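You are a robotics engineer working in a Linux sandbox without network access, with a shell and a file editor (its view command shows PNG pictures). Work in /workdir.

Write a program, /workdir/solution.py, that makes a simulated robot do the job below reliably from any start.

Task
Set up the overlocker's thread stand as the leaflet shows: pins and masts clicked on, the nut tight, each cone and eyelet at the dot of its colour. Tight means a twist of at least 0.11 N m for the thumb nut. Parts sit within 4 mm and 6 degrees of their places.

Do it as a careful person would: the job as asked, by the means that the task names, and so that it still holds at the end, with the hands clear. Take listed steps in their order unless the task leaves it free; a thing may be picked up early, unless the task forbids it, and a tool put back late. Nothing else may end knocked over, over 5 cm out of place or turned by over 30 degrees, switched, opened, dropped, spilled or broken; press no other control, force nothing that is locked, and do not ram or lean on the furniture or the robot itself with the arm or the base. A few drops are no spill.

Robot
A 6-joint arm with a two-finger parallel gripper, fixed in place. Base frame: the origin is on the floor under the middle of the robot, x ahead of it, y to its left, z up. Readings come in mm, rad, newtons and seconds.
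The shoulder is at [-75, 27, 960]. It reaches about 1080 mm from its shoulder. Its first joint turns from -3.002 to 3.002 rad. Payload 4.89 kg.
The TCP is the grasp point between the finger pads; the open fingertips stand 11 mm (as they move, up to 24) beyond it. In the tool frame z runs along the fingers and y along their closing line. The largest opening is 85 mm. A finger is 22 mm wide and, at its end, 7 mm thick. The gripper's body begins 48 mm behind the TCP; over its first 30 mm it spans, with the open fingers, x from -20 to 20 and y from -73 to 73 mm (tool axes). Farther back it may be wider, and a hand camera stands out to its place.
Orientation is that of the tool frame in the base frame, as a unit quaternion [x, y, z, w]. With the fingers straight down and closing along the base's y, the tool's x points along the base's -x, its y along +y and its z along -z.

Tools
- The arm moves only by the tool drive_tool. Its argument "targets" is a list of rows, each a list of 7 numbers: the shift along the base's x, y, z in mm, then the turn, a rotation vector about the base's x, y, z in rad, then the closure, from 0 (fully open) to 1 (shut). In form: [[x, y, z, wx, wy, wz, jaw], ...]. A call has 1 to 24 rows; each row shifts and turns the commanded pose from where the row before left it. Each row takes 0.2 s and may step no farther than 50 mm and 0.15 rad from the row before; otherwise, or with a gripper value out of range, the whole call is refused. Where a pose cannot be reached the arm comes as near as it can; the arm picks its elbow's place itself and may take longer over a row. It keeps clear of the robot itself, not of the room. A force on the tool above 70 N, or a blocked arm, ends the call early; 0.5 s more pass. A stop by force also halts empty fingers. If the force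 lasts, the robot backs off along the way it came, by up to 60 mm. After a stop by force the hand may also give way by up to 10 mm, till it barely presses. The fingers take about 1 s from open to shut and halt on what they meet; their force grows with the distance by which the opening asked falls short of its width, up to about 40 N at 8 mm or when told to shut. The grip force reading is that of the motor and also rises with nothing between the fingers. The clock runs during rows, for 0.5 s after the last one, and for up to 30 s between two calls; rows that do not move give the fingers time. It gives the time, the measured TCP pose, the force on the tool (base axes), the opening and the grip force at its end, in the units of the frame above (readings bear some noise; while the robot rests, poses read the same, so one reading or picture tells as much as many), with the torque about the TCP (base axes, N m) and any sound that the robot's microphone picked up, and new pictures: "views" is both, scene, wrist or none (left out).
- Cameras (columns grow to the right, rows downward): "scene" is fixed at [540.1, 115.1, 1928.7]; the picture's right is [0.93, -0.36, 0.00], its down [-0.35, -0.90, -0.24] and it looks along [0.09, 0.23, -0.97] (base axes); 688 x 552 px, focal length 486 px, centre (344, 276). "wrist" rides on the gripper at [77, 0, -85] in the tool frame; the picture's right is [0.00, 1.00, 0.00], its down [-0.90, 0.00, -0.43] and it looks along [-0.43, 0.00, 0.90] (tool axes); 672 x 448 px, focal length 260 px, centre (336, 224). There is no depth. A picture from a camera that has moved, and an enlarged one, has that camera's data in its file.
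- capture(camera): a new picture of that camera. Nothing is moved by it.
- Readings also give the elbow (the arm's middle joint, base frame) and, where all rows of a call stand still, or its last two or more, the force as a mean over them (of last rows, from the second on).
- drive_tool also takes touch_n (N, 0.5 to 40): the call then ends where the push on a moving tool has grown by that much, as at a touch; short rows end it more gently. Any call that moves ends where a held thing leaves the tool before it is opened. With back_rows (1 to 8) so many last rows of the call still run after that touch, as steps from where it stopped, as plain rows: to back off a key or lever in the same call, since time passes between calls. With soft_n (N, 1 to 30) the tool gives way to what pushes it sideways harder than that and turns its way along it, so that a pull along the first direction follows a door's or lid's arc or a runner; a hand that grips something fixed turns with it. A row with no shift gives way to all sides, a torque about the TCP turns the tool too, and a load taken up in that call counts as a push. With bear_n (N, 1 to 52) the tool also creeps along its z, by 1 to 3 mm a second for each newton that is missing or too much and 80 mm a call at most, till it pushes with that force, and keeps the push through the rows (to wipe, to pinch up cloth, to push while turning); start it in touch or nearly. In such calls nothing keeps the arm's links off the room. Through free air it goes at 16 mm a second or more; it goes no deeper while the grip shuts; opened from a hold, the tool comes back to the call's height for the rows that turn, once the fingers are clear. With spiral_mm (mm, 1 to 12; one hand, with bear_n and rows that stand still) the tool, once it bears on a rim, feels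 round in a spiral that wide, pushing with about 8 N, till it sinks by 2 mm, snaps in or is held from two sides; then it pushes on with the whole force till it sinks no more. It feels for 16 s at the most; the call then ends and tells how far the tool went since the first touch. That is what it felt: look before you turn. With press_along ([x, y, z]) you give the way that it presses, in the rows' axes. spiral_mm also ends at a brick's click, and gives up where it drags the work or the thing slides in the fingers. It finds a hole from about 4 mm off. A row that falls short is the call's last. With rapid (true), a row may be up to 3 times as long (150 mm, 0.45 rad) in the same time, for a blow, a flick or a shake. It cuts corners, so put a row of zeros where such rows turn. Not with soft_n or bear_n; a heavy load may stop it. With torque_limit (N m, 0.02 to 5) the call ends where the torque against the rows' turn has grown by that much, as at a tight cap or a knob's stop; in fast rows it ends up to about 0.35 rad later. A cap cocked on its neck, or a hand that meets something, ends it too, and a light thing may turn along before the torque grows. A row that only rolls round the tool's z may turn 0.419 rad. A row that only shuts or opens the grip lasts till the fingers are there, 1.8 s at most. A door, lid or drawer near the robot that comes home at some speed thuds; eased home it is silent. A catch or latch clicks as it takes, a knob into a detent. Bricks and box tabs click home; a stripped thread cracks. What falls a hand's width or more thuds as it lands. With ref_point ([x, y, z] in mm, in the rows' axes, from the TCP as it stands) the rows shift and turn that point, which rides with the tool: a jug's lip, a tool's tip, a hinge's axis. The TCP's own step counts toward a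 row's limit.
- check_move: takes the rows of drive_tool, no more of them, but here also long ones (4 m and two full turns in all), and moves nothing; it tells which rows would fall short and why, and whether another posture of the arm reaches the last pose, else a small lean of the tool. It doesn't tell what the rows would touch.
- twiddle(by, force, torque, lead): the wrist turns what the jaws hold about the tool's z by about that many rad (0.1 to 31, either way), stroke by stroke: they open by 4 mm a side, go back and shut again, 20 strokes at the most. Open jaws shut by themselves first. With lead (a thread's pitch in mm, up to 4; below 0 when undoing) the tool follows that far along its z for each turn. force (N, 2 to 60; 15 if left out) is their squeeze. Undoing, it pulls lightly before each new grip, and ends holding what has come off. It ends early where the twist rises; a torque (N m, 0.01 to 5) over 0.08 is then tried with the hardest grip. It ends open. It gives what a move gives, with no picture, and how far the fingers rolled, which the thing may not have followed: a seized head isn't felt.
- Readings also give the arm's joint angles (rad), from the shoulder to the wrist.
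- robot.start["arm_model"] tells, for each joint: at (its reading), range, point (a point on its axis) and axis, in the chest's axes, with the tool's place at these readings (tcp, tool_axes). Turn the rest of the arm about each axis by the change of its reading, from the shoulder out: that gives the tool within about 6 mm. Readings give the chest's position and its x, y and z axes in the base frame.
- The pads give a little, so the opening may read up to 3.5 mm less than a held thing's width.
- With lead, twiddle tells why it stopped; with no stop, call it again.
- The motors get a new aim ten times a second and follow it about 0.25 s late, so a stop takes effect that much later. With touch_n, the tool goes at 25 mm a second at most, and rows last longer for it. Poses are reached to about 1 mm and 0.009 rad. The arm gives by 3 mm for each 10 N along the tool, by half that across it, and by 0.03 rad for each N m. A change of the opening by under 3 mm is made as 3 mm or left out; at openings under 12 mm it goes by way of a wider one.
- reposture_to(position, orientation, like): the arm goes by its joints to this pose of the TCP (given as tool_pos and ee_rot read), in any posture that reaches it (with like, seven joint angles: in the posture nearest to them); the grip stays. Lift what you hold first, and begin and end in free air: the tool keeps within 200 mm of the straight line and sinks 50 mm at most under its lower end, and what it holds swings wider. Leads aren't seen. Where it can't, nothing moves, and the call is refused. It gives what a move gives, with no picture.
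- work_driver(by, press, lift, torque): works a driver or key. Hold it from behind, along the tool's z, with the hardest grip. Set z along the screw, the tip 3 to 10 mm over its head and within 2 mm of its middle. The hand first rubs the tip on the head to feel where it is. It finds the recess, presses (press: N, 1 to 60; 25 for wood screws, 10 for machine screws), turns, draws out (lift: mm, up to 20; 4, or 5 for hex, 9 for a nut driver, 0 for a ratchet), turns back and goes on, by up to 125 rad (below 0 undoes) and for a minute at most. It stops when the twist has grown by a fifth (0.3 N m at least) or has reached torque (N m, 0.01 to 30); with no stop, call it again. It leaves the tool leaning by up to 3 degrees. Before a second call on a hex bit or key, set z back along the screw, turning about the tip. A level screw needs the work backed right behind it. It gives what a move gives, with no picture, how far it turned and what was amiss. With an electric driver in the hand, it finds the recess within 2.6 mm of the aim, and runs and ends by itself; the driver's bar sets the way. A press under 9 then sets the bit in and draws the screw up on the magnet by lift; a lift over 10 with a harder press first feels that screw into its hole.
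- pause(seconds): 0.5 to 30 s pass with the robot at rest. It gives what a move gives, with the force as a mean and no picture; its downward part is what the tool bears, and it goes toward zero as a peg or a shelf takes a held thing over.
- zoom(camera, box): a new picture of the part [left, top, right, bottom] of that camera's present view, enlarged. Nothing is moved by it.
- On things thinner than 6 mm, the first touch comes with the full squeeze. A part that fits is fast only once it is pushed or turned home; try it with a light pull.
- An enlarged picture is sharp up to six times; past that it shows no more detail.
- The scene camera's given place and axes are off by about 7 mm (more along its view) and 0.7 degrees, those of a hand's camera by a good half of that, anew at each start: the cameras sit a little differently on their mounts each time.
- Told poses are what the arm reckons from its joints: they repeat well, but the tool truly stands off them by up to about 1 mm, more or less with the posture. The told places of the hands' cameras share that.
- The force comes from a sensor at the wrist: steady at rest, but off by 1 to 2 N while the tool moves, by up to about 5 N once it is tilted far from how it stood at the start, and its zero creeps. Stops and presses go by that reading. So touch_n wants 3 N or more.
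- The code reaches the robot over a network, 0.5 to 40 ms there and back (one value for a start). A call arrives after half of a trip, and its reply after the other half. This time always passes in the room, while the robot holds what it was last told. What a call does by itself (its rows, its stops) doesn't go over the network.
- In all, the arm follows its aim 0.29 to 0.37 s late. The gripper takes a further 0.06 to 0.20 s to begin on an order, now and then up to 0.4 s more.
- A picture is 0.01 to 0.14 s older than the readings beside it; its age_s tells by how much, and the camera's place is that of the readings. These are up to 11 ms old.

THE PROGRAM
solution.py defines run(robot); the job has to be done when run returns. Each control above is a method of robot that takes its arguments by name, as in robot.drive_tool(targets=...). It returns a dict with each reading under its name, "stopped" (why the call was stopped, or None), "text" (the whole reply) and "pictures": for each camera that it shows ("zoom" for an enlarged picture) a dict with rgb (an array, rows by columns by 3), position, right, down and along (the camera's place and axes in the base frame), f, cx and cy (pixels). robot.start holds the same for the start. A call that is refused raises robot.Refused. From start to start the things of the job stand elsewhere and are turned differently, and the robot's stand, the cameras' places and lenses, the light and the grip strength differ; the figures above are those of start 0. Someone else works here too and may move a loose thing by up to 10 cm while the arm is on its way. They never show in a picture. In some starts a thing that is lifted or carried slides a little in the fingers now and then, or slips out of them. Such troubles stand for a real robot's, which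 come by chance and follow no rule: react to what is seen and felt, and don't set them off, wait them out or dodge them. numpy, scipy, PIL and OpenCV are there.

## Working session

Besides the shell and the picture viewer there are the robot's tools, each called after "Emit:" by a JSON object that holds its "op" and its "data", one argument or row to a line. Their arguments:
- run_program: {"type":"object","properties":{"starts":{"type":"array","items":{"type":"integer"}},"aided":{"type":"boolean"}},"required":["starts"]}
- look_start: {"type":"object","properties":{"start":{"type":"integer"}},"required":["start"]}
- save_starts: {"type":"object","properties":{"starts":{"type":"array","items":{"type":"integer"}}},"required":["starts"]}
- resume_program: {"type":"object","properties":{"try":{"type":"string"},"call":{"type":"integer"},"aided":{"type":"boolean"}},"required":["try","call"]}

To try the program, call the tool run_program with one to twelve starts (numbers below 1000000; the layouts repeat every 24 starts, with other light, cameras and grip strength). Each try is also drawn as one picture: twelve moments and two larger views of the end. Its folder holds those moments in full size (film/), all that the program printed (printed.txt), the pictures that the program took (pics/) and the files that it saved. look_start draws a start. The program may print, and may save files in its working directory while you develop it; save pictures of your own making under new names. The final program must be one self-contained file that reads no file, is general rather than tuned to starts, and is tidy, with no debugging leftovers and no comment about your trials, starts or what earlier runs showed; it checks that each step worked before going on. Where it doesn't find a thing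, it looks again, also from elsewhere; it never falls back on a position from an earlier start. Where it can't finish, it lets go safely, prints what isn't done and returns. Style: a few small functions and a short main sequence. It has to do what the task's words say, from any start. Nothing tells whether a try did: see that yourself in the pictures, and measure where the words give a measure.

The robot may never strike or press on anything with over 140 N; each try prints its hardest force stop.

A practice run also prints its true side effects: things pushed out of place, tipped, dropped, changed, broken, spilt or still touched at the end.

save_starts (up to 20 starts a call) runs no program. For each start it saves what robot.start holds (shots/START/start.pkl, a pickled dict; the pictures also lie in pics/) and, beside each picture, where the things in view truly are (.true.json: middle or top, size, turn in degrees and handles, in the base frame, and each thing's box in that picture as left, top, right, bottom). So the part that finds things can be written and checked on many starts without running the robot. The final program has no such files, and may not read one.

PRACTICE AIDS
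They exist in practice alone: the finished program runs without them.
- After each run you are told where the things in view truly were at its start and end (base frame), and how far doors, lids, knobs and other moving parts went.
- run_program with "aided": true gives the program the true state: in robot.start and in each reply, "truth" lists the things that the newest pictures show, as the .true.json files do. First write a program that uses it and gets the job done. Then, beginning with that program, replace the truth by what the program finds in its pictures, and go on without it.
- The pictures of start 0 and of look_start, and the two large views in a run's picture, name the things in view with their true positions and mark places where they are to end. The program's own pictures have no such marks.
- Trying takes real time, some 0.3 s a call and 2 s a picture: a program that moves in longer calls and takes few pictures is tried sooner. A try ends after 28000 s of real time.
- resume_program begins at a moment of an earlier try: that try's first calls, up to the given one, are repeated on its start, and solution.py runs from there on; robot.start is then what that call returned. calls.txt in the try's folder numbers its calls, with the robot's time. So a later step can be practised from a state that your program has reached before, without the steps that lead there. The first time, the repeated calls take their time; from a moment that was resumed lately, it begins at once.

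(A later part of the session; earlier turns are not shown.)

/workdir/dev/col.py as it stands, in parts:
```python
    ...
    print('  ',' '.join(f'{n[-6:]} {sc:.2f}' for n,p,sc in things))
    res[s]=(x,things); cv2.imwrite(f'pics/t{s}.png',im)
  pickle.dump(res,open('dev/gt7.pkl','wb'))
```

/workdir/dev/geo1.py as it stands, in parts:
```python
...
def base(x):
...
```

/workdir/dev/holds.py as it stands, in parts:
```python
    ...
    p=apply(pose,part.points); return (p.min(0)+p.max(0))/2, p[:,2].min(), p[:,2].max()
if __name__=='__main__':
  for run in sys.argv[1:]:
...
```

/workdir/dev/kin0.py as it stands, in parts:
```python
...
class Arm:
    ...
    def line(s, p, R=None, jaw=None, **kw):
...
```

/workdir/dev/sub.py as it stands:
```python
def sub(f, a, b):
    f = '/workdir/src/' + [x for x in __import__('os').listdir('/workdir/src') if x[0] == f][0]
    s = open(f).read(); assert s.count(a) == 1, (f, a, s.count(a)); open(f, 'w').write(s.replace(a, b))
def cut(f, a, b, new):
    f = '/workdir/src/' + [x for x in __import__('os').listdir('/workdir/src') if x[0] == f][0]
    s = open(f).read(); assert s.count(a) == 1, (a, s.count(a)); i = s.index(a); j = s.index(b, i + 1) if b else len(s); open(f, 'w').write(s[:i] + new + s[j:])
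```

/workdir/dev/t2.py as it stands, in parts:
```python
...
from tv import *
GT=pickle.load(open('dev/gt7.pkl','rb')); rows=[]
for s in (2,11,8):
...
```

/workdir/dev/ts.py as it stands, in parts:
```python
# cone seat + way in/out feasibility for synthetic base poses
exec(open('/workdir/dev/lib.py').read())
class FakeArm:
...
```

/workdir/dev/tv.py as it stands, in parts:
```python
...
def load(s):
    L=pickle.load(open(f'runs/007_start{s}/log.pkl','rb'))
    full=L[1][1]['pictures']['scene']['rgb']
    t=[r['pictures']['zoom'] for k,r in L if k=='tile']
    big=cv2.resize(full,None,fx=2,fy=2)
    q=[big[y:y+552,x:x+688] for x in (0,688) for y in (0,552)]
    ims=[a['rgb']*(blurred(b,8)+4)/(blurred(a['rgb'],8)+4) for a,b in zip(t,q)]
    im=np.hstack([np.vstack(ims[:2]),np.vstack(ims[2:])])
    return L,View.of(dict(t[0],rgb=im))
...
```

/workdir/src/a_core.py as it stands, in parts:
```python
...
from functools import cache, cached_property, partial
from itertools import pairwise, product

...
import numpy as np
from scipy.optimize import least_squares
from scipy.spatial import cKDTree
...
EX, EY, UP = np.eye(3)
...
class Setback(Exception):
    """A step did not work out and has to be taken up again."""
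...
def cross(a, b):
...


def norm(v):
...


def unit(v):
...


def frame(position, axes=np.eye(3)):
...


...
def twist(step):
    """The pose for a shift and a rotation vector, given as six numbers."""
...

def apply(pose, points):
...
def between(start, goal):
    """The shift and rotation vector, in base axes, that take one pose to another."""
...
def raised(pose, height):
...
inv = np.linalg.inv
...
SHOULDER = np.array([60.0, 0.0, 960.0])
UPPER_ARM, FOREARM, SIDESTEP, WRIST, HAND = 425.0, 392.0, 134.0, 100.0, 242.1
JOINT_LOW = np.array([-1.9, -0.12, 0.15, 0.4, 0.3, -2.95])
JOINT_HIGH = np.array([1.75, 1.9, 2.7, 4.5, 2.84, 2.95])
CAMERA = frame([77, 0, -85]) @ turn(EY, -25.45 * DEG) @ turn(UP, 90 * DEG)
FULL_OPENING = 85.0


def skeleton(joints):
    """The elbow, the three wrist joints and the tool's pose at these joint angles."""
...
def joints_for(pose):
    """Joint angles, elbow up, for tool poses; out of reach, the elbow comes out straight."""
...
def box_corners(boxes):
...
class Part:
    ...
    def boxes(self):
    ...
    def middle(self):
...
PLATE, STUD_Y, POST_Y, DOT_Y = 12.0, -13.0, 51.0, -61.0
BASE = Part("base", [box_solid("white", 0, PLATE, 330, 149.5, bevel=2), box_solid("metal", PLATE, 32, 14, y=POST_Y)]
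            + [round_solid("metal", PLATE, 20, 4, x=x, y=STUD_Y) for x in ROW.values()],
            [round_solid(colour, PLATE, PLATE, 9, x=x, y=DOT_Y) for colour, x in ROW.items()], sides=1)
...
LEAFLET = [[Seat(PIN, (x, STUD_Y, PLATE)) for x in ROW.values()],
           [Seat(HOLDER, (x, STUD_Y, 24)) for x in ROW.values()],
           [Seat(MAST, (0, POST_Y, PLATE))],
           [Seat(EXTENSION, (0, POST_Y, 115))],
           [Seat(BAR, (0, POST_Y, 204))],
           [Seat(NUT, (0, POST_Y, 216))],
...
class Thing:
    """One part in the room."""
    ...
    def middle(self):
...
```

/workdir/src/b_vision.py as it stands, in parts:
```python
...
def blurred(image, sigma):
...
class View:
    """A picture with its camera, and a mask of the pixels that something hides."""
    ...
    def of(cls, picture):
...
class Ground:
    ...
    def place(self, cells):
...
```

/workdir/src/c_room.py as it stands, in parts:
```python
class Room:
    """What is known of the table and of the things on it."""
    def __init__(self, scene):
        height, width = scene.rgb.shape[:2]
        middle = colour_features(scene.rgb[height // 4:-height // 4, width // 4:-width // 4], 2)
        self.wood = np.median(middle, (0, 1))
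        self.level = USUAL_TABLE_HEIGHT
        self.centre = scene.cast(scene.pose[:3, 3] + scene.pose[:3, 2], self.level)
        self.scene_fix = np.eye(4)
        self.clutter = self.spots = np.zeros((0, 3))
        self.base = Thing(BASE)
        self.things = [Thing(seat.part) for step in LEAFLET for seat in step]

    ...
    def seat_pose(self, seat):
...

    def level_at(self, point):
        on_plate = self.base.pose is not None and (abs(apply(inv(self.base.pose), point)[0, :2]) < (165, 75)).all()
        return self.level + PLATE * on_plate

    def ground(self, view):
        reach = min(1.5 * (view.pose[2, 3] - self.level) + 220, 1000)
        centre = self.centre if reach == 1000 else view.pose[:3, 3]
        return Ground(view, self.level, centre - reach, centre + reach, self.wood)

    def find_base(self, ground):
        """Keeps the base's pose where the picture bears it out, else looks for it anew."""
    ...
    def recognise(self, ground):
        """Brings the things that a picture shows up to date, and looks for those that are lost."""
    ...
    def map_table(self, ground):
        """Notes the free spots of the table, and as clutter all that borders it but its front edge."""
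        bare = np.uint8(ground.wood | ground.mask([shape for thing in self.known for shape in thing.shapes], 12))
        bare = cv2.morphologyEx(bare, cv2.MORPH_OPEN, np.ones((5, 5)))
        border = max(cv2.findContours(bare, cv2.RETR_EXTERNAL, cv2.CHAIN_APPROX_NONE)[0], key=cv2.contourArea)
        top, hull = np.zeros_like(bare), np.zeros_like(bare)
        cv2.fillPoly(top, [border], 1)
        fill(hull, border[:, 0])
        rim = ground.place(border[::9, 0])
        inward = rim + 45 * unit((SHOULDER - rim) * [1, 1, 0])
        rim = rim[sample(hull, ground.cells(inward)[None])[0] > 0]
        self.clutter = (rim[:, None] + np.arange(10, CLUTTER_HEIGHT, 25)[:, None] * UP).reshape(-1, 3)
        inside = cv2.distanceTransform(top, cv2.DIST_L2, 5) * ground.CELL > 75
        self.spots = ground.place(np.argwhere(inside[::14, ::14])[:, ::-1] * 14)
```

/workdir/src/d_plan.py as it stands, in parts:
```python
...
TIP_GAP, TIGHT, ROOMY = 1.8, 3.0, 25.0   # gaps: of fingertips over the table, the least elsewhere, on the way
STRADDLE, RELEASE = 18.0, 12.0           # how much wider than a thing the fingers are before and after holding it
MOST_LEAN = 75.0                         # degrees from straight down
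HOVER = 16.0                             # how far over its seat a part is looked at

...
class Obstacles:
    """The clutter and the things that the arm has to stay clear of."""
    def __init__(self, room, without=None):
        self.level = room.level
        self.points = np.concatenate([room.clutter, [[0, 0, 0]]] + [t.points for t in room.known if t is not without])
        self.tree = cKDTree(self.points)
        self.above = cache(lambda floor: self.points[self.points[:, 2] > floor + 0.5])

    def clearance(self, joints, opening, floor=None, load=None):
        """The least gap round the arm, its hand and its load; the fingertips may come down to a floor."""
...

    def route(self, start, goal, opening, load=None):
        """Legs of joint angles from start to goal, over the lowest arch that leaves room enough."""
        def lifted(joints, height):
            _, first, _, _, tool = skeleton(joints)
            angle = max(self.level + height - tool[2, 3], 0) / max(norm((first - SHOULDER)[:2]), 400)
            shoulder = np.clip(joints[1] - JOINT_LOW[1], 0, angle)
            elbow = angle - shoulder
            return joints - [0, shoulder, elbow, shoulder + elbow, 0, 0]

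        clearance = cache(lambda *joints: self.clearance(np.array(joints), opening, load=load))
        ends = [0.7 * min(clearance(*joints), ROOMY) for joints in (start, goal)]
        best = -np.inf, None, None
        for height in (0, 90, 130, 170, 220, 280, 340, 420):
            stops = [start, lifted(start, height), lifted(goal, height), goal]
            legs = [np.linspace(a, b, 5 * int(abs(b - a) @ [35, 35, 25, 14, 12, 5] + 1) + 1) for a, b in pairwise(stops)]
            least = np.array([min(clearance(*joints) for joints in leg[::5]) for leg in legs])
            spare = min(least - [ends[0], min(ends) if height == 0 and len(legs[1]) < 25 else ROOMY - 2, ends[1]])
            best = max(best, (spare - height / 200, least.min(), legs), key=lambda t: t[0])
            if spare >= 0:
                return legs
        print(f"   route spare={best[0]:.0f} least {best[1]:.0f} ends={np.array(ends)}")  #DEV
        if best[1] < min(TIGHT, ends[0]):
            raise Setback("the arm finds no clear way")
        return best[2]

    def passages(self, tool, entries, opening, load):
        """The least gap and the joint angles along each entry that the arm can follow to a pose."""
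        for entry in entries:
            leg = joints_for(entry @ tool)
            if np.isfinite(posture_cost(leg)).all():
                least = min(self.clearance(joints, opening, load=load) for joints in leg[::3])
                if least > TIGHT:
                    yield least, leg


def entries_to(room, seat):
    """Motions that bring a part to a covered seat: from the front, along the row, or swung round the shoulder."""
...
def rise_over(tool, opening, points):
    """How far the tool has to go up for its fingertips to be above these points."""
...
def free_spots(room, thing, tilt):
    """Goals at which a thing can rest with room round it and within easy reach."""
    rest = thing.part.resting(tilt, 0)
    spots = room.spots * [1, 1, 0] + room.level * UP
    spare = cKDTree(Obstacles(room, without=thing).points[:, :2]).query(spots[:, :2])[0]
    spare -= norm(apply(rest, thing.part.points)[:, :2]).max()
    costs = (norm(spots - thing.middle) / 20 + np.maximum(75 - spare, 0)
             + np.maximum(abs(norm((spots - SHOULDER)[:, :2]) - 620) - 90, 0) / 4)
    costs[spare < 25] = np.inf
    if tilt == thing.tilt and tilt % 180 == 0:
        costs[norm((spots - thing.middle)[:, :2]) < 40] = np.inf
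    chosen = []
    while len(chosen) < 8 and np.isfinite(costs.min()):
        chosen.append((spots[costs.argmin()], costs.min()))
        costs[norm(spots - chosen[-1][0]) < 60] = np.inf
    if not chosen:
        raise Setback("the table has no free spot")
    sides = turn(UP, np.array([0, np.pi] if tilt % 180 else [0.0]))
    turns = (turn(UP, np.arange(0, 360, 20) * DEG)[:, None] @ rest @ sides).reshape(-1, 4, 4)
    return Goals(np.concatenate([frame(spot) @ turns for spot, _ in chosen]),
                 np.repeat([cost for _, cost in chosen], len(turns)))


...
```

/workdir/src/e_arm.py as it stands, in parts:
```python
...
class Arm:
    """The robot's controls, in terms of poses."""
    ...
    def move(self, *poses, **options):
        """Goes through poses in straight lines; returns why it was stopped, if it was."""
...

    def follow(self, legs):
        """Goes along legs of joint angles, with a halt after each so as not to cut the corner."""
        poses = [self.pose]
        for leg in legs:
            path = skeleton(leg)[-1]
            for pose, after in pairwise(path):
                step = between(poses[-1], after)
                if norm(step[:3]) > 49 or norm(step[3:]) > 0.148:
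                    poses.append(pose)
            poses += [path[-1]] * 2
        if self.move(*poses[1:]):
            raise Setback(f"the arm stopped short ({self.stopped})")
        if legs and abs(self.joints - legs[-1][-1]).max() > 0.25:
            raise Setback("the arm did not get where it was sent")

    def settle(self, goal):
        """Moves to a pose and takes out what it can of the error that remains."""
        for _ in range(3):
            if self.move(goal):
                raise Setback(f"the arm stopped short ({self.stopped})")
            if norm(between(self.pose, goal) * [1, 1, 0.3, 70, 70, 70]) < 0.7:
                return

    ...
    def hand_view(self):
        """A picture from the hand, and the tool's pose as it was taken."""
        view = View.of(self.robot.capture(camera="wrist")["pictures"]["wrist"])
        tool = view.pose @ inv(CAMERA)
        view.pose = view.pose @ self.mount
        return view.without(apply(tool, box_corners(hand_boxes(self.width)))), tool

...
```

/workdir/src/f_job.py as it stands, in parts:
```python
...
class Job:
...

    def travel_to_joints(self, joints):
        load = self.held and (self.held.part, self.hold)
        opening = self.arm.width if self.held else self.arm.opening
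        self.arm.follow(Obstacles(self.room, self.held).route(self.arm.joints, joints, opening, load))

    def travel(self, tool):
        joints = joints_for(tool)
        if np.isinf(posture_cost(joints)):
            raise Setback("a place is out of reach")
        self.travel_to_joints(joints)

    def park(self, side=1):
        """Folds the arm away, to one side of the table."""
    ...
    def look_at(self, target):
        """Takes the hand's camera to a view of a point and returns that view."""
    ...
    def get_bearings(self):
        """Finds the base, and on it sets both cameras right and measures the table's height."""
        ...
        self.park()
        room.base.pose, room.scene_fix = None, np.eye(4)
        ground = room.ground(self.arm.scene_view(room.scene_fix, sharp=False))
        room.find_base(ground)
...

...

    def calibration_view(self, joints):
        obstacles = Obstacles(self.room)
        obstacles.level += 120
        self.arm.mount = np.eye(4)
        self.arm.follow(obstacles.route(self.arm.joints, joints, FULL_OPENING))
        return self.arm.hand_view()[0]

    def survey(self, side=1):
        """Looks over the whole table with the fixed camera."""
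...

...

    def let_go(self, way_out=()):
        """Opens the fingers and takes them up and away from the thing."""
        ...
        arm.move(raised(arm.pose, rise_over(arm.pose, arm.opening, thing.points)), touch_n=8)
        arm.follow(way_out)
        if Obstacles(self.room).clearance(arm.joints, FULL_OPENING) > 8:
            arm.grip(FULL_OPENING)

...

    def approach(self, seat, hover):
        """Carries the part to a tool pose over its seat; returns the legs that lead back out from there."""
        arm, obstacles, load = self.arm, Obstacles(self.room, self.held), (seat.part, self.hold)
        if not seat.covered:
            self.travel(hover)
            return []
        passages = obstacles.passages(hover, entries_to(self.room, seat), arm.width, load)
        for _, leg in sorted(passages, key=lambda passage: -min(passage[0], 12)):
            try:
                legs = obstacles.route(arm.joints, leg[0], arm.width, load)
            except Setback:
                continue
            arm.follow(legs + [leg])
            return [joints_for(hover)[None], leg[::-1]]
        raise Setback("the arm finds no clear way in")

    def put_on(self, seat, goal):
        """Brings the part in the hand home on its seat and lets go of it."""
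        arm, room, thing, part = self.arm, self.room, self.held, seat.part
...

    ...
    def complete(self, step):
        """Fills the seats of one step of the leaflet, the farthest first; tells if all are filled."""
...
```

```bash
cd /workdir && cut -c1-230 runs/025_start3/printed.txt | grep -v "bear\|base 0.9" | sed 's/ | true / |/; s/force .*//; s/ q \[.*//; s/ee_rot.*//' | head -135
```

```text
@call 0 clock 0.0 real 0 cpu 0
   camera [-2.73  1.41  4.82] [-0.3   0.11  0.01] base [676.82 587.24 740.11] [0.29 0.22 0.15 0.13 0.12 0.09 0.08 0.05]
   found blue cone 0.91 [434.62 840.16 794.86] 1.0
   found green cone 0.88 [440.51 616.51 794.86] 1.0
   found red cone 0.85 [532.83 724.7  794.86] 1.0
   found yellow cone 0.82 [638.25 798.32 794.86] 1.0
   found guide bar 0.76 [438.19 375.6  746.11] 1.0
   found cone holder 0.91 [611.81 252.61 755.96] 1.0
   found cone holder 0.91 [1082.04  147.26  755.96] 1.0
   found cone holder 0.90 [748.29 199.2  755.96] 1.0
   found cone holder 0.90 [834.27 156.16 755.96] 1.0
   found mast extension 0.81 [911.73 188.94 796.11] 1.0
   found thumb nut 0.92 [966.37 145.84 747.91] 1.0
   found long mast 0.77 [819.6  324.   752.18] -0.1
   found spool pin 0.88 [459.97 490.76 748.72] -0.1
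   found spool pin 0.83 [396.78 559.53 748.72] -0.1
   found spool pin 0.83 [261.61 719.46 748.72] -0.1
   found spool pin 0.82 [375.21 664.72 748.72] -0.1
@call 24 clock 49.3 real 87 cpu 21
   examine spool pin 0.89 [265.41 720.72 748.72] moved [3.81 1.26 0.  ] |spool pin [0.59 0.28 0.28] yaw -60.0 tilt 99 z [728.0, 770.0]
   plan spool pin cost 264 w 8 askew 0.0 up 1 lean 49->50
   confirm spool pin 0.74 [-0.41 -0.36] |spool pin [0.59 0.28 0.28] yaw -60.0 tilt 99 z [728.0, 770.0]
   grip 8.0 slip [-0.35  0.15 -0.37] [ 0.14 -0.15 -0.13] 
   down [ 0.38 -0.73 -0.8 ]
@call 38 clock 96.1 real 132 cpu 25
   examine spool pin 0.91 [223.55 689.07 773.11] moved [-0.7  -0.88  0.  ] |spool pin [ 0.45  0.93 -0.11] yaw -95.0 tilt 0 z [740.0, 806.0]
   plan spool pin cost 9 w 8 askew 0.0 up 1 lean 15->15
   confirm spool pin 0.88 [0.12 0.01] |spool pin [ 0.45  0.93 -0.11] yaw -95.0 tilt 0 z [740.0, 806.0]
   grip 8.0 slip [-0.47  0.1   0.04] [-0.19  0.03 -0.  ] 
   hold 0.76 slide -0.1 |spool pin [0.49 0.68 0.28] yaw -109.0 tilt 0 z [776.0, 842.0]
   touch [-0.45 -0.21  5.37] [0.4, 0.4, -0.8] [-0.08, 0.0, 0.02]
   pressed [-0.35 -0.31 -0.43] [-1.2, -0.8, 8.3] snap
   confirm spool pin 0.67 [-1.28 -0.13] |spool pin [-0.83  0.97 -0.11] yaw -109.0 tilt 0 z [752.0, 818.0]
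@call 59 clock 133.8 real 178 cpu 29
   examine spool pin 0.90 [461.37 492.99 748.72] moved [1.4  2.22 0.  ] |spool pin [0.63 1.01 0.28] yaw 3.0 tilt 99 z [732.0, 766.0]
   plan spool pin cost 274 w 8 askew 0.0 up 1 lean 49->50
   confirm spool pin 0.79 [-0.32  0.21] |spool pin [0.63 1.01 0.28] yaw 3.0 tilt 99 z [732.0, 766.0]
   grip 8.0 slip [ 0.13 -0.24 -0.17] [-0.17 -0.09  0.01] 
   down [ 0.11  0.1  -0.8 ]
@call 74 clock 167.3 real 213 cpu 33
   examine spool pin 0.92 [244.64 648.04 773.11] moved [-0.21 -0.48  0.  ] |spool pin [ 0.36  0.96 -0.11] yaw -108.0 tilt 0 z [740.0, 806.0]
   plan spool pin cost 0 w 8 askew 0.0 up 1 lean 0->0
   confirm spool pin 0.86 [-0.2   0.27] |spool pin [ 0.36  0.96 -0.11] yaw -108.0 tilt 0 z [740.0, 806.0]
   grip 7.6 slip [0.36 0.36 0.25] [-0.   0.  -0.1] 
   hold 0.78 slide 0.5 |spool pin [ 1.26  1.45 -0.79] yaw -136.0 tilt 0 z [776.0, 842.0]
   touch [-0.22 -0.25  8.8 ] [0.7, 0.6, 0.2] [-0.08, 0.08, 0.0]
   pressed [-0.62  0.05  0.3 ] [-4.7, -1.3, 9.5] snap
   confirm spool pin 0.79 [-0.05  0.67] |spool pin [ 0.44  1.7  -0.11] yaw -136.0 tilt 0 z [752.0, 818.0]
@call 94 clock 203.5 real 253 cpu 35
   examine spool pin 0.91 [400.03 561.34 748.72] moved [0.25 0.31 0.  ] |spool pin [ 0.97  0.66 -0.72] yaw -102.0 tilt 98 z [729.0, 768.0]
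   plan spool pin cost 272 w 8 askew 0.0 up 1 lean 53->45
   confirm spool pin 0.72 [-0.18  0.37] |spool pin [ 0.97  0.66 -0.72] yaw -102.0 tilt 98 z [729.0, 768.0]
   grip 7.6 slip [ 0.17 -0.27  0.27] [-0.42  0.11 -0.03] 
   ! 103 drive_tool stopped in row 15: the held thing left the tool; the commanded pose is now the measured one None
Setback: the arm stopped short (stopped in row 15: the held thing left the tool; the commanded pose is now the measured one).
   last: clock: 222.7 | tool_pos: [356.0, 555.4, 845.9] | 
   found spool pin 0.83 [380.56 571.34 748.72] -0.1
@call 111 clock 231.1 real 287 cpu 40
   examine spool pin 0.91 [378.24 665.24 748.72] moved [3.04 0.52 0.  ] |spool pin [ 0.76  0.76 -0.72] yaw -65.0 tilt 98 z [729.0, 768.0]
   plan spool pin cost 350 w 8 askew 0.0 up -0 lean 2->2
   confirm spool pin 0.71 [ 0.88 -0.08] |spool pin [ 0.76  0.76 -0.72] yaw -65.0 tilt 98 z [729.0, 768.0]
   grip 7.6 slip [ 0.33 -0.13  0.62] [0.04 0.01 0.02] 
   down [0.06 0.25 0.1 ]
@call 125 clock 266.1 real 322 cpu 43
   examine spool pin 0.86 [265.45 668.84 748.72] moved [-0.52 -0.83  0.  ] |spool pin [ 0.55  0.16 -0.72] yaw -162.0 tilt 98 z [729.0, 768.0]
   plan spool pin cost 263 w 8 askew 0.0 up 1 lean 44->55
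   confirm spool pin 0.69 [ 0.17 -0.84] |spool pin [ 0.55  0.16 -0.72] yaw -162.0 tilt 98 z [729.0, 768.0]
   grip 7.6 slip [0.33 0.28 0.27] [-0.13  0.12  0.05] 
   down [-0.07  0.05  0.86]
@call 139 clock 296.2 real 356 cpu 46
   examine spool pin 0.90 [265.   669.32 773.11] moved [-0.8  -0.38  0.  ] |spool pin [ 1.    0.68 -0.11] yaw 35.0 tilt 0 z [740.0, 806.0]
   plan spool pin cost 0 w 8 askew 0.0 up 1 lean 0->0
   confirm spool pin 0.84 [ 0.21 -0.18] |spool pin [ 1.    0.68 -0.11] yaw 35.0 tilt 0 z [740.0, 806.0]
   grip 8.0 slip [-0.1  -0.32 -0.85] [ 0.35  0.09 -0.16] 
   hold 0.86 slide 0.0 |spool pin [0.96 0.5  0.07] yaw 3.0 tilt 0 z [776.0, 842.0]
   touch [-0.68  0.16  7.32] [0.4, 0.6, 0.0] [0.01, 0.1, 0.0]
   pressed [-0.38  0.26 -0.28] [-2.5, 0.2, 6.9] snap
   confirm spool pin 0.79 [-0.15  0.3 ] |spool pin [ 0.8   1.28 -0.11] yaw 2.0 tilt 0 z [752.0, 818.0]
@call 161 clock 332.5 real 401 cpu 48
   examine spool pin 0.88 [384.16 573.26 748.72] moved [-0.9   0.42  0.  ] |spool pin [0.84 0.74 0.28] yaw -89.0 tilt 99 z [728.0, 770.0]
   plan spool pin cost 385 w 8 askew 0.0 up -0 lean 32->32
   confirm spool pin 0.93 [0.34 0.34] |spool pin [0.84 0.74 0.28] yaw -89.0 tilt 99 z [728.0, 770.0]
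   grip 8.0 slip [ 0.25  0.03 -0.51] [ 0.12 -0.09  0.25] 
   down [ 0.03  0.35 -0.4 ]
@call 175 clock 360.0 real 430 cpu 49
   examine spool pin 0.91 [292.09 603.69 748.72] moved [ 5.32 -3.15  0.  ] |spool pin [ 0.91  0.31 -0.72] yaw -21.0 tilt 98 z [729.0, 768.0]
   plan spool pin cost 261 w 8 askew 0.0 up 1 lean 49->50
   confirm spool pin 0.83 [-0.52 -0.68] |spool pin [ 0.91  0.31 -0.72] yaw -21.0 tilt 98 z [729.0, 768.0]
   grip 7.6 slip [-0.31  0.54 -0.07] [ 0.12 -0.14 -0.08] 
   ! 184 drive_tool stopped in row 1: the held thing left the tool; the commanded pose is now the measured one None
Setback: the arm stopped short (stopped in row 1: the held thing left the tool; the commanded pose is now the measured one).
   last: clock: 374.2 | tool_pos: [297.9, 617.6, 805.8] | 
   found spool pin 0.85 [294.68 618.36 748.72] -0.1
@call 192 clock 382.9 real 462 cpu 53
   examine spool pin 0.90 [298.62 620.66 748.72] moved [3.94 2.3  0.  ] |spool pin [0.38 0.34 0.28] yaw -22.0 tilt 99 z [729.0, 768.0]
   plan spool pin cost 261 w 8 askew 0.0 up 1 lean 49->50
   confirm spool pin 0.85 [-0.64 -0.88] |spool pin [0.38 0.34 0.28] yaw -22.0 tilt 99 z [729.0, 768.0]
   grip 7.6 slip [-0.23  0.   -0.47] [-0.18 -0.15  0.24] 
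   down [-0.36  0.11 -0.64]
@call 206 clock 415.5 real 493 cpu 55
   examine spool pin 0.89 [306.85 626.98 773.11] moved [-0.56 -0.76  0.  ] |spool pin [ 0.15  1.02 -0.11] yaw -45.0 tilt 0 z [740.0, 806.0]
   plan spool pin cost 0 w 8 askew 0.0 up 1 lean 0->0
   confirm spool pin 0.87 [0.   0.28] |spool pin [ 0.15  1.02 -0.11] yaw -45.0 tilt 0 z [740.0, 806.0]
   grip 7.6 slip [-0.05 -0.18  0.05] [-0.06  0.1  -0.25] 
   hold 0.87 slide 0.1 |spool pin [ 0.22  0.72 -0.09] yaw -72.0 tilt 0 z [776.0, 842.0]
   touch [-1.02  0.11  8.49] [0.5, -0.7, 1.3] [0.06, 0.23, 0.0]
   pressed [-0.72  0.31 -0.11] [-1.2, -0.9, 6.5] snap
   confirm spool pin 0.80 [-0.49  0.09] |spool pin [ 0.49  0.95 -0.11] yaw -73.0 tilt 0 z [752.0, 818.0]
@call 226 clock 447.7 real 533 cpu 55
   examine cone holder 0.90 [830.08 160.76 755.96] moved [-4.18  4.6   0.  ] |cone holder [0.92 1.24 0.04] yaw 93.0 tilt 0 z [740.0, 772.0]
   plan cone holder cost 10 w 50 askew 0.0 up 1 lean 20->20
   confirm cone holder 0.91 [0.41 0.31] |cone holder [0.92 1.24 0.04] yaw 93.0 tilt 0 z [740.0, 772.0]
   grip 50.4 slip [-0.77 -0.16  0.47] [ 0.02 -0.04 -0.11] 
   ! 235 drive_tool stopped in row 17: the held thing left the tool; the commanded pose is now the measured one thud
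Setback: the arm stopped short (stopped in row 17: the held thing left the tool; the commanded pose is now the measured one).
   last: clock: 467.3 | tool_pos: [760.0, 659.8, 902.2] | 
   found cone holder 0.65 [780.2  626.87 767.96] 1.0
@call 244 clock 478.5 real 569 cpu 60
   examine cone holder 0.89 [611.19 255.75 755.96] moved [-0.63  3.14  0.  ] |cone holder [-0.19  1.25  0.04] yaw 67.0 tilt 0 z [740.0, 772.0]
   plan cone holder cost 35 w 50 askew 0.0 up 1 lean 25->25
   confirm cone holder 0.91 [-0.52  0.18] |cone holder [-0.19  1.25  0.04] yaw 67.0 tilt 0 z [740.0, 772.0]
   grip 50.0 slip [ 0.34 -0.2   0.08] [-0.25  0.04 -0.1 ] 
   hold 0.90 slide 0.0 |cone holder [-0.16  1.32 -0.1 ] yaw 143.0 tilt 0 z [834.0, 866.0]
   touch [ 0.26  0.2  52.42] [0.4, 0.7, 1.1] [-0.17, 0.04, 0.03]
   pressed [ 0.26  0.3  43.42] [0.5, 0.2, 1.8] 
   touch [ 0.36  0.4  19.72] [0.3, 0.6, 2.3] [-0.24, 0.02, 0.02]
   pressed [ 0.76  0.4  19.62] [0.2, 0.7, 6.1] 
   hold 0.87 slide -0.1 |cone holder [ 0.31  1.13 -0.23] yaw 143.0 tilt 2 z [831.0, 865.0]
   touch [ 0.52  0.03 19.76] [1.6, 0.9, 2.3] [-0.13, 0.09, 0.09]
   pressed [-0.28  4.83 16.76] [2.7, 1.3, 5.9] 
   touch [-0.28  4.83 16.66] [0.6, 1.4, 3.4] [-0.25, -0.03, 0.03]
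   pressed [1.62 9.43 4.86] [0.0, -0.4, 2.6] 
   touch [1.72 8.63 5.46] [-0.7, -2.0, 3.4] [-0.18, -0.06, -0.01]
   pressed [-0.78  3.63  5.06] [0.3, 0.1, 1.7] 
   ! 277 drive_tool None pop
```

View /workdir/runs/025_start3/film.png

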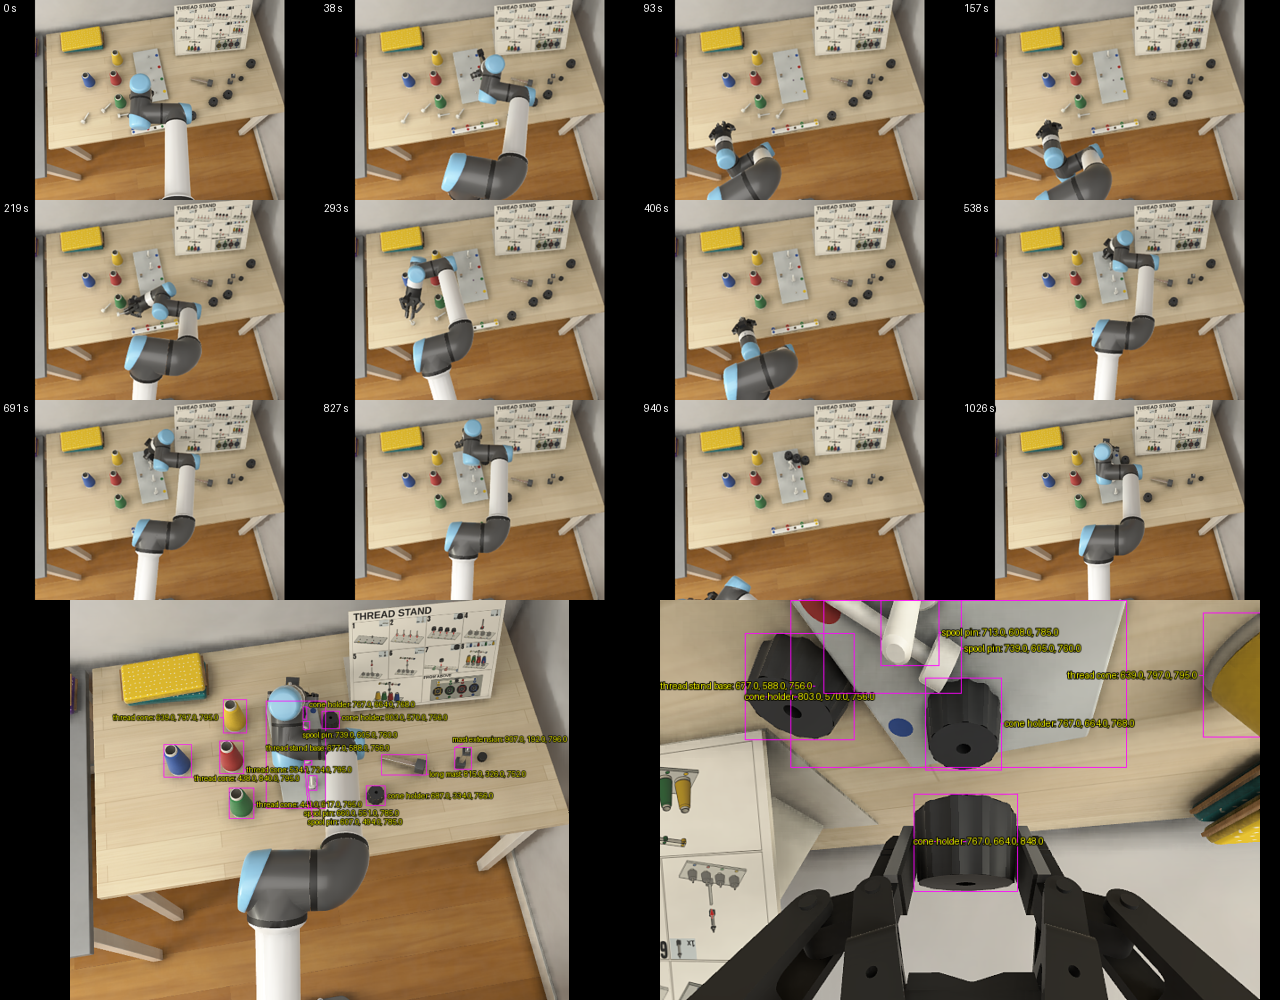

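```bash
cd /workdir && for s in 7 1 6; do echo "== $s"; grep -A4 "^   ! \|^Setback" runs/025_start$s/printed.txt | grep "^   ! \|last:\|found\|follow\|^Setback: [^t]\|Setback: the [^a]" | sed 's/ee_rot.*//; s/; the commanded pose is now the measured one//' | cut -c1-150; echo slides: $(grep "hold 0" runs/025_start$s/printed.txt | awk '{print $2"/"$4}'); echo moved: $(grep examine runs/025_start$s/printed.txt | sed 's/.*moved \[//; s/\].*//' | awk '{printf "%.0f ", sqrt($1*$1+$2*$2)}'); echo confirm $(grep confirm runs/025_start$s/printed.txt | grep -o " 0\.[0-9][0-9] \[" | tr -d '[' | sort | head -5); echo touch: $(grep "^   touch" runs/025_start$s/printed.txt | sed 's/\].*//' | awk '{printf "%.0f ", $NF}');  done; grep -B8 "^   ! " runs/025_start{1,7,6}/printed.txt | grep plan | cut -c1-120
```

```text
== 7
   ! 32 drive_tool stopped in row 20: the held thing left the tool None
   last: clock: 97.8 | tool_pos: [697.8, -8.9, 862.5] | 
   found spool pin 0.67 [ 711.76 -130.17  748.71] -0.1
   ! 273 drive_tool stopped in row 12: the held thing left the tool thud
   last: clock: 550.2 | tool_pos: [478.0, -487.5, 911.4] | 
   found cone holder 0.89 [ 460.57 -589.13  755.94] 1.0
slides: 0.85/-2.9 0.91/-0.0 0.90/-0.4 0.88/-0.4 0.91/-2.4 0.91/-0.4 0.92/-0.7 0.91/-0.8 0.93/-2.6 0.87/0.9 0.94/-0.8 0.94/-0.0 0.83/-1.1 0.94/-0.3 0.84/0.4 0.93/-2.2 0.94/-0.1
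moved: 4 2 1 3 1 0 1 1 1 1 0 1 4 0 1 3 2 5 2 3 2 1 2 2 3 2
confirm 0.73 0.74 0.75 0.78 0.79
touch: 7 8 7 7 -1 -0 -1 -1 16 22 10 9 -1 -0 1 0 -0
== 1
   ! 245 drive_tool stopped in row 2: the held thing left the tool None
Setback: the cone holder did not come off the table.
   last: clock: 478.4 | tool_pos: [990.3, 257.2, 795.0] | 
   found cone holder 0.89 [991.58 257.37 756.23] 1.0
   ! 330 drive_tool stopped in row 12: the held thing left the tool None
   last: clock: 640.7 | tool_pos: [783.3, 429.6, 951.1] | 
   found mast extension 0.70 [888.84 422.82 752.41] -0.0
   ! 565 drive_tool stopped in row 4: the held thing left the tool None
   last: clock: 1101.5 | tool_pos: [424.0, 791.3, 1009.7] | 
   found yellow cone 0.73 [493.57 898.26 766.72] -0.1
slides: 0.85/-2.4 0.83/0.7 0.78/0.7 0.90/0.3 0.89/0.1 0.85/0.1 0.87/0.1 0.85/-0.2 0.92/1.0 0.84/0.9 0.94/-0.3 0.88/-0.1 0.45/0.2 0.84/0.2 0.87/1.5 0.92/2.4
moved: 2 2 1 2 1 1 1 1 1 3 1 1 1 0 2 3 1 1 0 1 1 1 0 2 0 0 0 3 2
confirm 0.68 0.70 0.76 0.80 0.80
touch: 9 8 8 7 0 52 -0 0 -0 21 2 11 -0 0 -4 -4 -4 2
== 6
Setback: the guide bar is not where it should be.
   last: taken
   follow guide bar 0.30 [25.5 22.5]
   found guide bar 0.77 [679.07 286.31 746.62] 1.0
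slides: 0.78/-1.2 0.75/-1.7 0.76/-1.6 0.82/-1.8 0.88/-1.0 0.85/-1.5 0.88/-0.9 0.91/-0.9 0.88/-0.6 0.83/-0.6 0.85/-1.8 0.88/-2.9 0.92/-0.7 0.94/-0.9 0.87/-1.2 0.86/-0.8
moved: 1 0 1 0 0 1 1 1 2 1 0 4 2 0 1 1 1 2 2 2 0 3
confirm 0.12 0.64 0.71 0.72 0.74
touch: 4 3 5 5 -1 -2 -1 52 4 20 20 -2 -3 -0 -1 -1 -0
runs/025_start1/printed.txt-   plan cone holder cost 7 w 50 askew 0.0 up 1 lean 15->15 q [ 0.12  1.34  0.45  2.05  1.53 
runs/025_start1/printed.txt-   plan mast extension cost 95 w 12 askew 0.0 up 1 lean 50->50 q [-0.15  1.23  0.91  2.76  0
runs/025_start1/printed.txt-   plan yellow cone cost 32 w 53 askew 0.0 up 1 lean 20->20 q [ 0.98  1.04  0.97  2.36  1.55
runs/025_start7/printed.txt-   plan spool pin cost 265 w 8 askew 0.0 up 1 lean 49->50 q [ 0.04  0.8   1.91  2.97  2.39 -
runs/025_start7/printed.txt-   plan cone holder cost 1 w 50 askew 0.0 up 1 lean 5->5 q [-1.41  1.11  0.87  2.06  1.54 -0
```

```bash
cd /workdir && mkdir -p bak && cp -r src bak/src_025 && python3 - <<'E'
import sys; sys.path.insert(0,'dev')
from sub import *
sub('a','from itertools import','from heapq import heappop, heappush\nfrom itertools import')
sub('a','from scipy.optimize','from scipy.ndimage import minimum_filter1d\nfrom scipy.optimize')
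sub('c','''        self.clutter = self.spots = np.zeros((0, 3))
''','''        self.clutter = self.spots = np.zeros((0, 3))
        self.insets = np.zeros(0)   # how far each spot is from the table's edge
''')
cut('c','    def level_at','    def ground','''    def off_plate(self, points):
        """How far these points are from the base's plate, seen from above."""
        local = (points - self.base.pose[:3, 3]) @ self.base.pose[:3, :2]
        return norm(np.maximum(abs(local) - BASE.boxes[0, 1, :2], 0))

    def level_at(self, point):
        return self.level + PLATE * (self.off_plate(point) == 0)

    def peril(self, places):
        """How bad a fall from these places would be; a thing should end neither on the stand nor off the table."""
        height = np.maximum(places[..., 2] - self.level, 0)
        scatter = 40 + 0.7 * height
        distance, nearest = cKDTree(self.spots[:, :2]).query(places[..., :2])
        to_edge = np.minimum(self.insets[nearest] - distance, FARTHEST - norm((places - SHOULDER)[..., :2]))
        return height / 50 + 4 * np.exp(-self.off_plate(places) / scatter) + 8 * np.exp(-to_edge / scatter)

''')
sub('c','''        inside = cv2.distanceTransform(top, cv2.DIST_L2, 5) * ground.CELL > 75
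        self.spots = ground.place(np.argwhere(inside[::14, ::14])[:, ::-1] * 14)
''','''        insets = cv2.distanceTransform(top, cv2.DIST_L2, 5)[::14, ::14] * ground.CELL
        self.spots, self.insets = ground.place(np.argwhere(insets > 75)[:, ::-1] * 14), insets[insets > 75]
''')
sub('a','FULL_OPENING = 85.0\n','FULL_OPENING = 85.0\nFARTHEST = 1070.0   # from the shoulder, for a thing on the table\n')
sub('d','''        self.level = room.level
''','''        self.room, self.level = room, room.level
''')
cut('d','    def route(','    def passages','''    def lattice(self, start, goal, load):
        """Postures beside, above and below the direct way: their joints, points of the hand, and a toll per mm."""
        probes = np.array([[0, 0, 24], [95, 0, -100], [0, 70, -50], [0, -70, -50], [0, 0, -HAND]])
        if load:
            probes = np.r_[probes, apply(load[1], box_corners(load[0].boxes).reshape(-1, 3)[:8])]
        fine = apply(skeleton(np.linspace(start, goal, 30))[-1], probes)
        direct = skeleton(np.linspace(start, goal, int(norm(np.diff(fine, axis=0)).max(1).sum() / MESH) + 2))[-1]
        heading = (direct[-1] - direct[0])[:3, 3] * [1, 1, 0]
        aside = unit(cross(UP, heading) if norm(heading) > 60 else (direct[0, :3, 3] - SHOULDER) * [1, 1, 0])
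        span = np.arange(-SPAN, SPAN + 1) * MESH
        tools = frame(span[:, None, None] * aside + span[:, None] * UP) @ direct[:, None, None]
        joints, points = joints_for(tools), apply(tools, probes)
        lowest = points[..., 2].min(-1)
        if load:
            below = apply(tools @ load[1], load[0].middle)[..., 0, :]
            below[..., 2] = lowest
            toll = 1 + self.room.peril(below)
        else:
            toll = 1 + np.maximum(self.level + 140 - lowest, 0) / 50
        low, high = np.min([JOINT_LOW, start, goal], 0) - 0.01, np.max([JOINT_HIGH, start, goal], 0) + 0.01
        toll[((joints < low) | (joints > high)).any(-1) | (lowest < self.level - 10)] = np.inf
        return joints, points, toll

    def route(self, start, goal, opening, load=None):
        """Joint angles along the cheapest clear way from start to goal; a load is kept low and out of peril."""
        joints, points, toll = self.lattice(start, goal, load)
        first, last = (0, SPAN, SPAN), (len(joints) - 1, SPAN, SPAN)
        to_go = 1.5 * norm(points - points[last]).max(-1)
        room_at = cache(lambda node: self.clearance(joints[node], opening, load=load))
        frontier, parents = [(0.0, 0.0, first, first, 0.0)], {}
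        while last not in parents:
            if not frontier:
                raise Setback("the arm finds no clear way")
            _, cost, node, parent, unchecked = heappop(frontier)
            if node in parents:
                continue
            if unchecked:
                least = room_at(node)
                if least > 1 and least + room_at(parent) < unchecked:
                    stops = np.linspace(joints[parent], joints[node], int(unchecked / max(least, 8)) + 2)[1:-1]
                    least = min([least] + [self.clearance(stop, opening, load=load) for stop in stops])
                if least > 1:
                    cost += unchecked * ((ROOMY - least) / 5) ** 2
                    heappush(frontier, (cost + to_go[node], cost, node, parent, 0.0))
                continue
            parents[node] = parent
            near = np.array(list(product((0, 1), (-1, 0, 1), (-1, 0, 1)))) + node
            near = tuple(near[((near >= 0) & (near < toll.shape)).all(1)].T)
            lengths = norm(points[near] - points[node]).max(-1) + 1
            totals = np.where(abs(joints[near] - joints[node]).max(-1) < 0.8, cost + lengths * toll[near], np.inf)
            for other, total, length in zip(zip(*near), totals, lengths):
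                if total < np.inf and other not in parents:
                    heappush(frontier, (total + to_go[other], total, other, node, length))
        nodes = [last]
        while nodes[-1] != first:
            nodes.append(parents[nodes[-1]])
        print(f"   route {len(nodes)} nodes of {len(parents)} least {min(map(room_at, nodes)):.0f} lows {np.int32([points[n][:, 2].min() - self.level for n in nodes[::-2]])}") if load else 0  #DEV
        return np.concatenate([np.linspace(joints[a], joints[b], 7)[1:] for a, b in pairwise(nodes[::-1])])

''')
sub('d','''HOVER = 16.0 ''','''MESH, SPAN = 32.0, 9                     # of the lattice on which ways are found: its spacing, and cells to each side
HOVER = 16.0 ''')
cut('e','    def follow','    def settle','''    def follow(self, path, strides):
        """Goes along a path of joint angles, in rows of about the given lengths."""
        poses = [self.pose]
        tools = skeleton(path)[-1]
        for (pose, after), stride in zip(pairwise(tools), strides):
            step = between(poses[-1], after)
            if norm(step[:3]) > stride or norm(step[3:]) > stride / 325:
                poses.append(pose)
        if self.move(*poses[1:], tools[-1]):
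            raise Setback(f"the arm stopped short ({self.stopped})")
        if abs(self.joints - path[-1]).max() > 0.25:
            raise Setback("the arm did not get where it was sent")

''')
cut('f','    def travel_to_joints','    def travel(','''    def travel_to_joints(self, joints, then=(), margin=0.0):
        """Goes to a posture, and then on along a given path; the less room there is, the slower."""
        arm, obstacles = self.arm, Obstacles(self.room, self.held)
        obstacles.level += margin
        load, opening = ((self.held.part, self.hold), arm.width) if self.held else (None, arm.opening)
        path = np.array([*obstacles.route(arm.joints, joints, opening, load), *then])
        gaps = minimum_filter1d([obstacles.clearance(stop, opening, load=load) for stop in path], 9)
        arm.follow(path, np.clip(2 * gaps, 10, 32 if load else 48))

''')
cut('f','    def calibration_view','    def survey','''    def calibration_view(self, joints):
        self.travel_to_joints(joints, margin=120)
        return self.arm.hand_view()[0]

''')
sub('f','''        room.base.pose, room.scene_fix = None, np.eye(4)
''','''        room.base.pose, room.scene_fix, self.arm.mount = None, np.eye(4), np.eye(4)
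''')
cut('f','    def approach','    def put_on','''    def approach(self, seat, hover):
        """Carries the part to a tool pose over its seat; returns the path that leads back out from there, if any."""
        if not seat.covered:
            return self.travel(hover)
        load = (seat.part, self.hold)
        passages = list(Obstacles(self.room, self.held).passages(hover, entries_to(self.room, seat), self.arm.width, load))
        if not passages:
            raise Setback("the arm finds no clear way in")
        _, leg = max(passages, key=lambda passage: min(passage[0], 12))
        self.travel_to_joints(leg[0], then=leg)
        return leg[::-1]

    def back_out(self, path):
        if path is not None:
            self.arm.move(skeleton(path[0])[-1])
            self.arm.follow(path, np.full(len(path), 30))

''')
sub('f','def let_go(self, way_out=()):','def let_go(self, way_out=None):')
sub('f','''        arm.follow(way_out)
        if Obst''','''        self.back_out(way_out)
        if Obst''')
sub('f','''        arm.follow(way_out)
        raise''','''        self.back_out(way_out)
        raise''')
sub('d','''    costs = (norm(spots - thing.middle) / 20 + np.maximum(75 - spare, 0)
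''','''    costs = (norm(spots - thing.middle) / 20 + np.maximum(75 - spare, 0) + 6 * room.peril(spots + 50 * UP)
''')
E
cat > dev/tp.py <<'E'
exec(open('/workdir/dev/lib.py').read())
def room_of(s):
    f=f'dev/room{s}.pkl'
    if not os.path.exists(f):
        L=pickle.load(open(f'runs/007_start{s}/log.pkl','rb')); GT=pickle.load(open('dev/gt7.pkl','rb'))
        full=L[1][1]['pictures']['scene']; t=[r['pictures']['zoom'] for k,r in L if k=='tile']
        big=cv2.resize(full['rgb'],None,fx=2,fy=2); q=[big[y:y+552,x:x+688] for x in (0,688) for y in (0,552)]
        ims=[a['rgb']*(blurred(b,8)+4)/(blurred(a['rgb'],8)+4) for a,b in zip(t,q)]
        v=View.of(dict(t[0],rgb=np.hstack([np.vstack(ims[:2]),np.vstack(ims[2:])]))); v.pose=v.pose@twist(GT[s][0])
        r=Room(View.of(full)); t0=time.time(); g=r.ground(v); r.find_base(g); r.recognise(g); r.map_table(g); print('survey',time.time()-t0)
        pickle.dump((dict((k,x) for k,x in vars(r).items() if k not in('things','base')),r.base.pose,[t.pose for t in r.things]),open(f,'wb'))
    d,b,ps=pickle.load(open(f,'rb')); r=Room.__new__(Room); vars(r).update(d); r.base=Thing(BASE,b)
    r.things=[Thing(seat.part,p) for seat,p in zip([x for st in LEAFLET for x in st],ps)]
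    return r
TRACKS=[]
class FakeArm(Arm):
    def __init__(s): s.j=np.array([1.5,-.08,2.03,1.95,1.57,0]); s.opening=s.w=85.; s.rows=0; s.sounds=''
    joints=property(lambda s:s.j); width=property(lambda s:s.w); pose=property(lambda s:skeleton(s.j)[-1])
    def drive(s,rows,**k): s.rows+=len(rows)
    def follow(s,path,strides):
        j=s.j; s.j=j; p=s.pose
        try: Arm.follow(s,path,strides)
        except Setback: pass
        s.j=path[-1]
        if s.job.held: TRACKS.append(apply(skeleton(path)[-1]@s.job.hold,s.job.held.part.middle)[:,0])
    def hand_view(s): return None,None
    class robot: Refused=KeyError
class Dry(Job):
    def __init__(s,room): s.room=room; s.arm=FakeArm(); s.arm.job=s; s.held=None; s.has_bearings=True
    def examine(s,thing): s.arm.opening=85; s.look_at(thing.middle)
    def take(s,thing,m):
        s.arm.opening=m.width+m.askew+STRADDLE; s.travel(raised(m.pick,rise_over(m.pick,s.arm.opening,thing.points)))
        s.held,s.hold,s.arm.w=thing,inv(m.grasp),m.width; s.arm.j=joints_for(raised(m.pick,30))
    def put(s,goal):
        t=s.held; t.pose=goal; s.held=None; tool=goal@inv(s.hold)
        s.arm.opening=s.arm.width+RELEASE; s.arm.j=joints_for(raised(tool,rise_over(tool,s.arm.opening,t.points))); return t
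    def set_down(s,goal): s.travel(raised(goal,25)@inv(s.hold)); s.put(goal)
    def put_on(s,seat,goal):
        w=s.approach(seat,raised(goal,s.room.seat_pose(seat)[2,3]+seat.part.depth+HOVER-goal[2,3])@inv(s.hold)); t=s.put(goal); t.seat=seat; t.pose=s.room.seat_pose(seat)
        if w is not None: s.arm.j=w[-1]
        s.look_at(t.middle)
    def search_for(s,p): raise Setback('lost')
def SETBACK(j): raise SystemExit
if __name__=='__main__':
  for s in map(int,sys.argv[1:]):
    job=Dry(room_of(s)); t0=time.time(); print('== start',s,len(job.room.clutter),len(job.room.spots)); TRACKS.clear()
    pts=np.concatenate([t.points for t in job.room.known])
    try:
        for step in LEAFLET: job.complete(step)
        job.park()
    except SystemExit: print('FAILED')
    print('time',time.time()-t0,'rows',job.arm.rows)
    im=np.full((900,1000,3),255,np.uint8); c=job.room.base.middle[:2]; P=lambda p:tuple(np.int32((p[:2]-c)*[.8,-.8]+[500,450]).tolist())
    for p in job.room.spots: cv2.circle(im,P(p),2,(200,230,250),-1)
    for p in pts[::2]: cv2.circle(im,P(p),1,(150,150,150),-1)
    for tr in TRACKS:
        for a,b in pairwise(tr): h=np.clip((a[2]-780)/200,0,1); cv2.line(im,P(a),P(b),(int(255*(1-h)),0,int(255*h)),2)
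    cv2.imwrite(f'pics/t{s}.png',im)
E
rm -f dev/room*.pkl; (python3 dev/tp.py 1 > /tmp/a.txt 2>&1 &  python3 dev/tp.py 3 > /tmp/b.txt 2>&1; wait); cat /tmp/a.txt /tmp/b.txt | grep -v found | sed 's/ q \[.*//' | cut -c1-170
```

```text
survey 19.740739107131958
== start 1 2292 1084
   plan spool pin cost 281 w 8 askew 0.0 up 1 lean 49->50
Traceback (most recent call last):
  File "/workdir/dev/tp.py", line 49, in <module>
    for step in LEAFLET: job.complete(step)
                         ~~~~~~~~~~~~^^^^^^
  File "<string>", line 1604, in complete
  File "<string>", line 1604, in <genexpr>
  File "<string>", line 1592, in persist
  File "<string>", line 1540, in advance
  File "/workdir/dev/tp.py", line 37, in set_down
    def set_down(s,goal): s.travel(raised(goal,25)@inv(s.hold)); s.put(goal)
                          ~~~~~~~~^^^^^^^^^^^^^^^^^^^^^^^^^^^^^
  File "<string>", line 1231, in travel
  File "<string>", line 1223, in travel_to_joints
  File "<string>", line 830, in route
  File "<string>", line 819, in lattice
  File "<string>", line 62, in apply
ValueError: operands could not be broadcast together with shapes (10,19,19,3) (10,19,19,1,3) 
survey 19.138431310653687
== start 3 2388 1008
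   plan spool pin cost 283 w 8 askew 0.0 up 1 lean 49->50
Traceback (most recent call last):
  File "/workdir/dev/tp.py", line 49, in <module>
    for step in LEAFLET: job.complete(step)
                         ~~~~~~~~~~~~^^^^^^
  File "<string>", line 1604, in complete
  File "<string>", line 1604, in <genexpr>
  File "<string>", line 1592, in persist
  File "<string>", line 1540, in advance
  File "/workdir/dev/tp.py", line 37, in set_down
    def set_down(s,goal): s.travel(raised(goal,25)@inv(s.hold)); s.put(goal)
                          ~~~~~~~~^^^^^^^^^^^^^^^^^^^^^^^^^^^^^
  File "<string>", line 1231, in travel
  File "<string>", line 1223, in travel_to_joints
  File "<string>", line 830, in route
  File "<string>", line 819, in lattice
  File "<string>", line 62, in apply
ValueError: operands could not be broadcast together with shapes (16,19,19,3) (16,19,19,1,3) 
```

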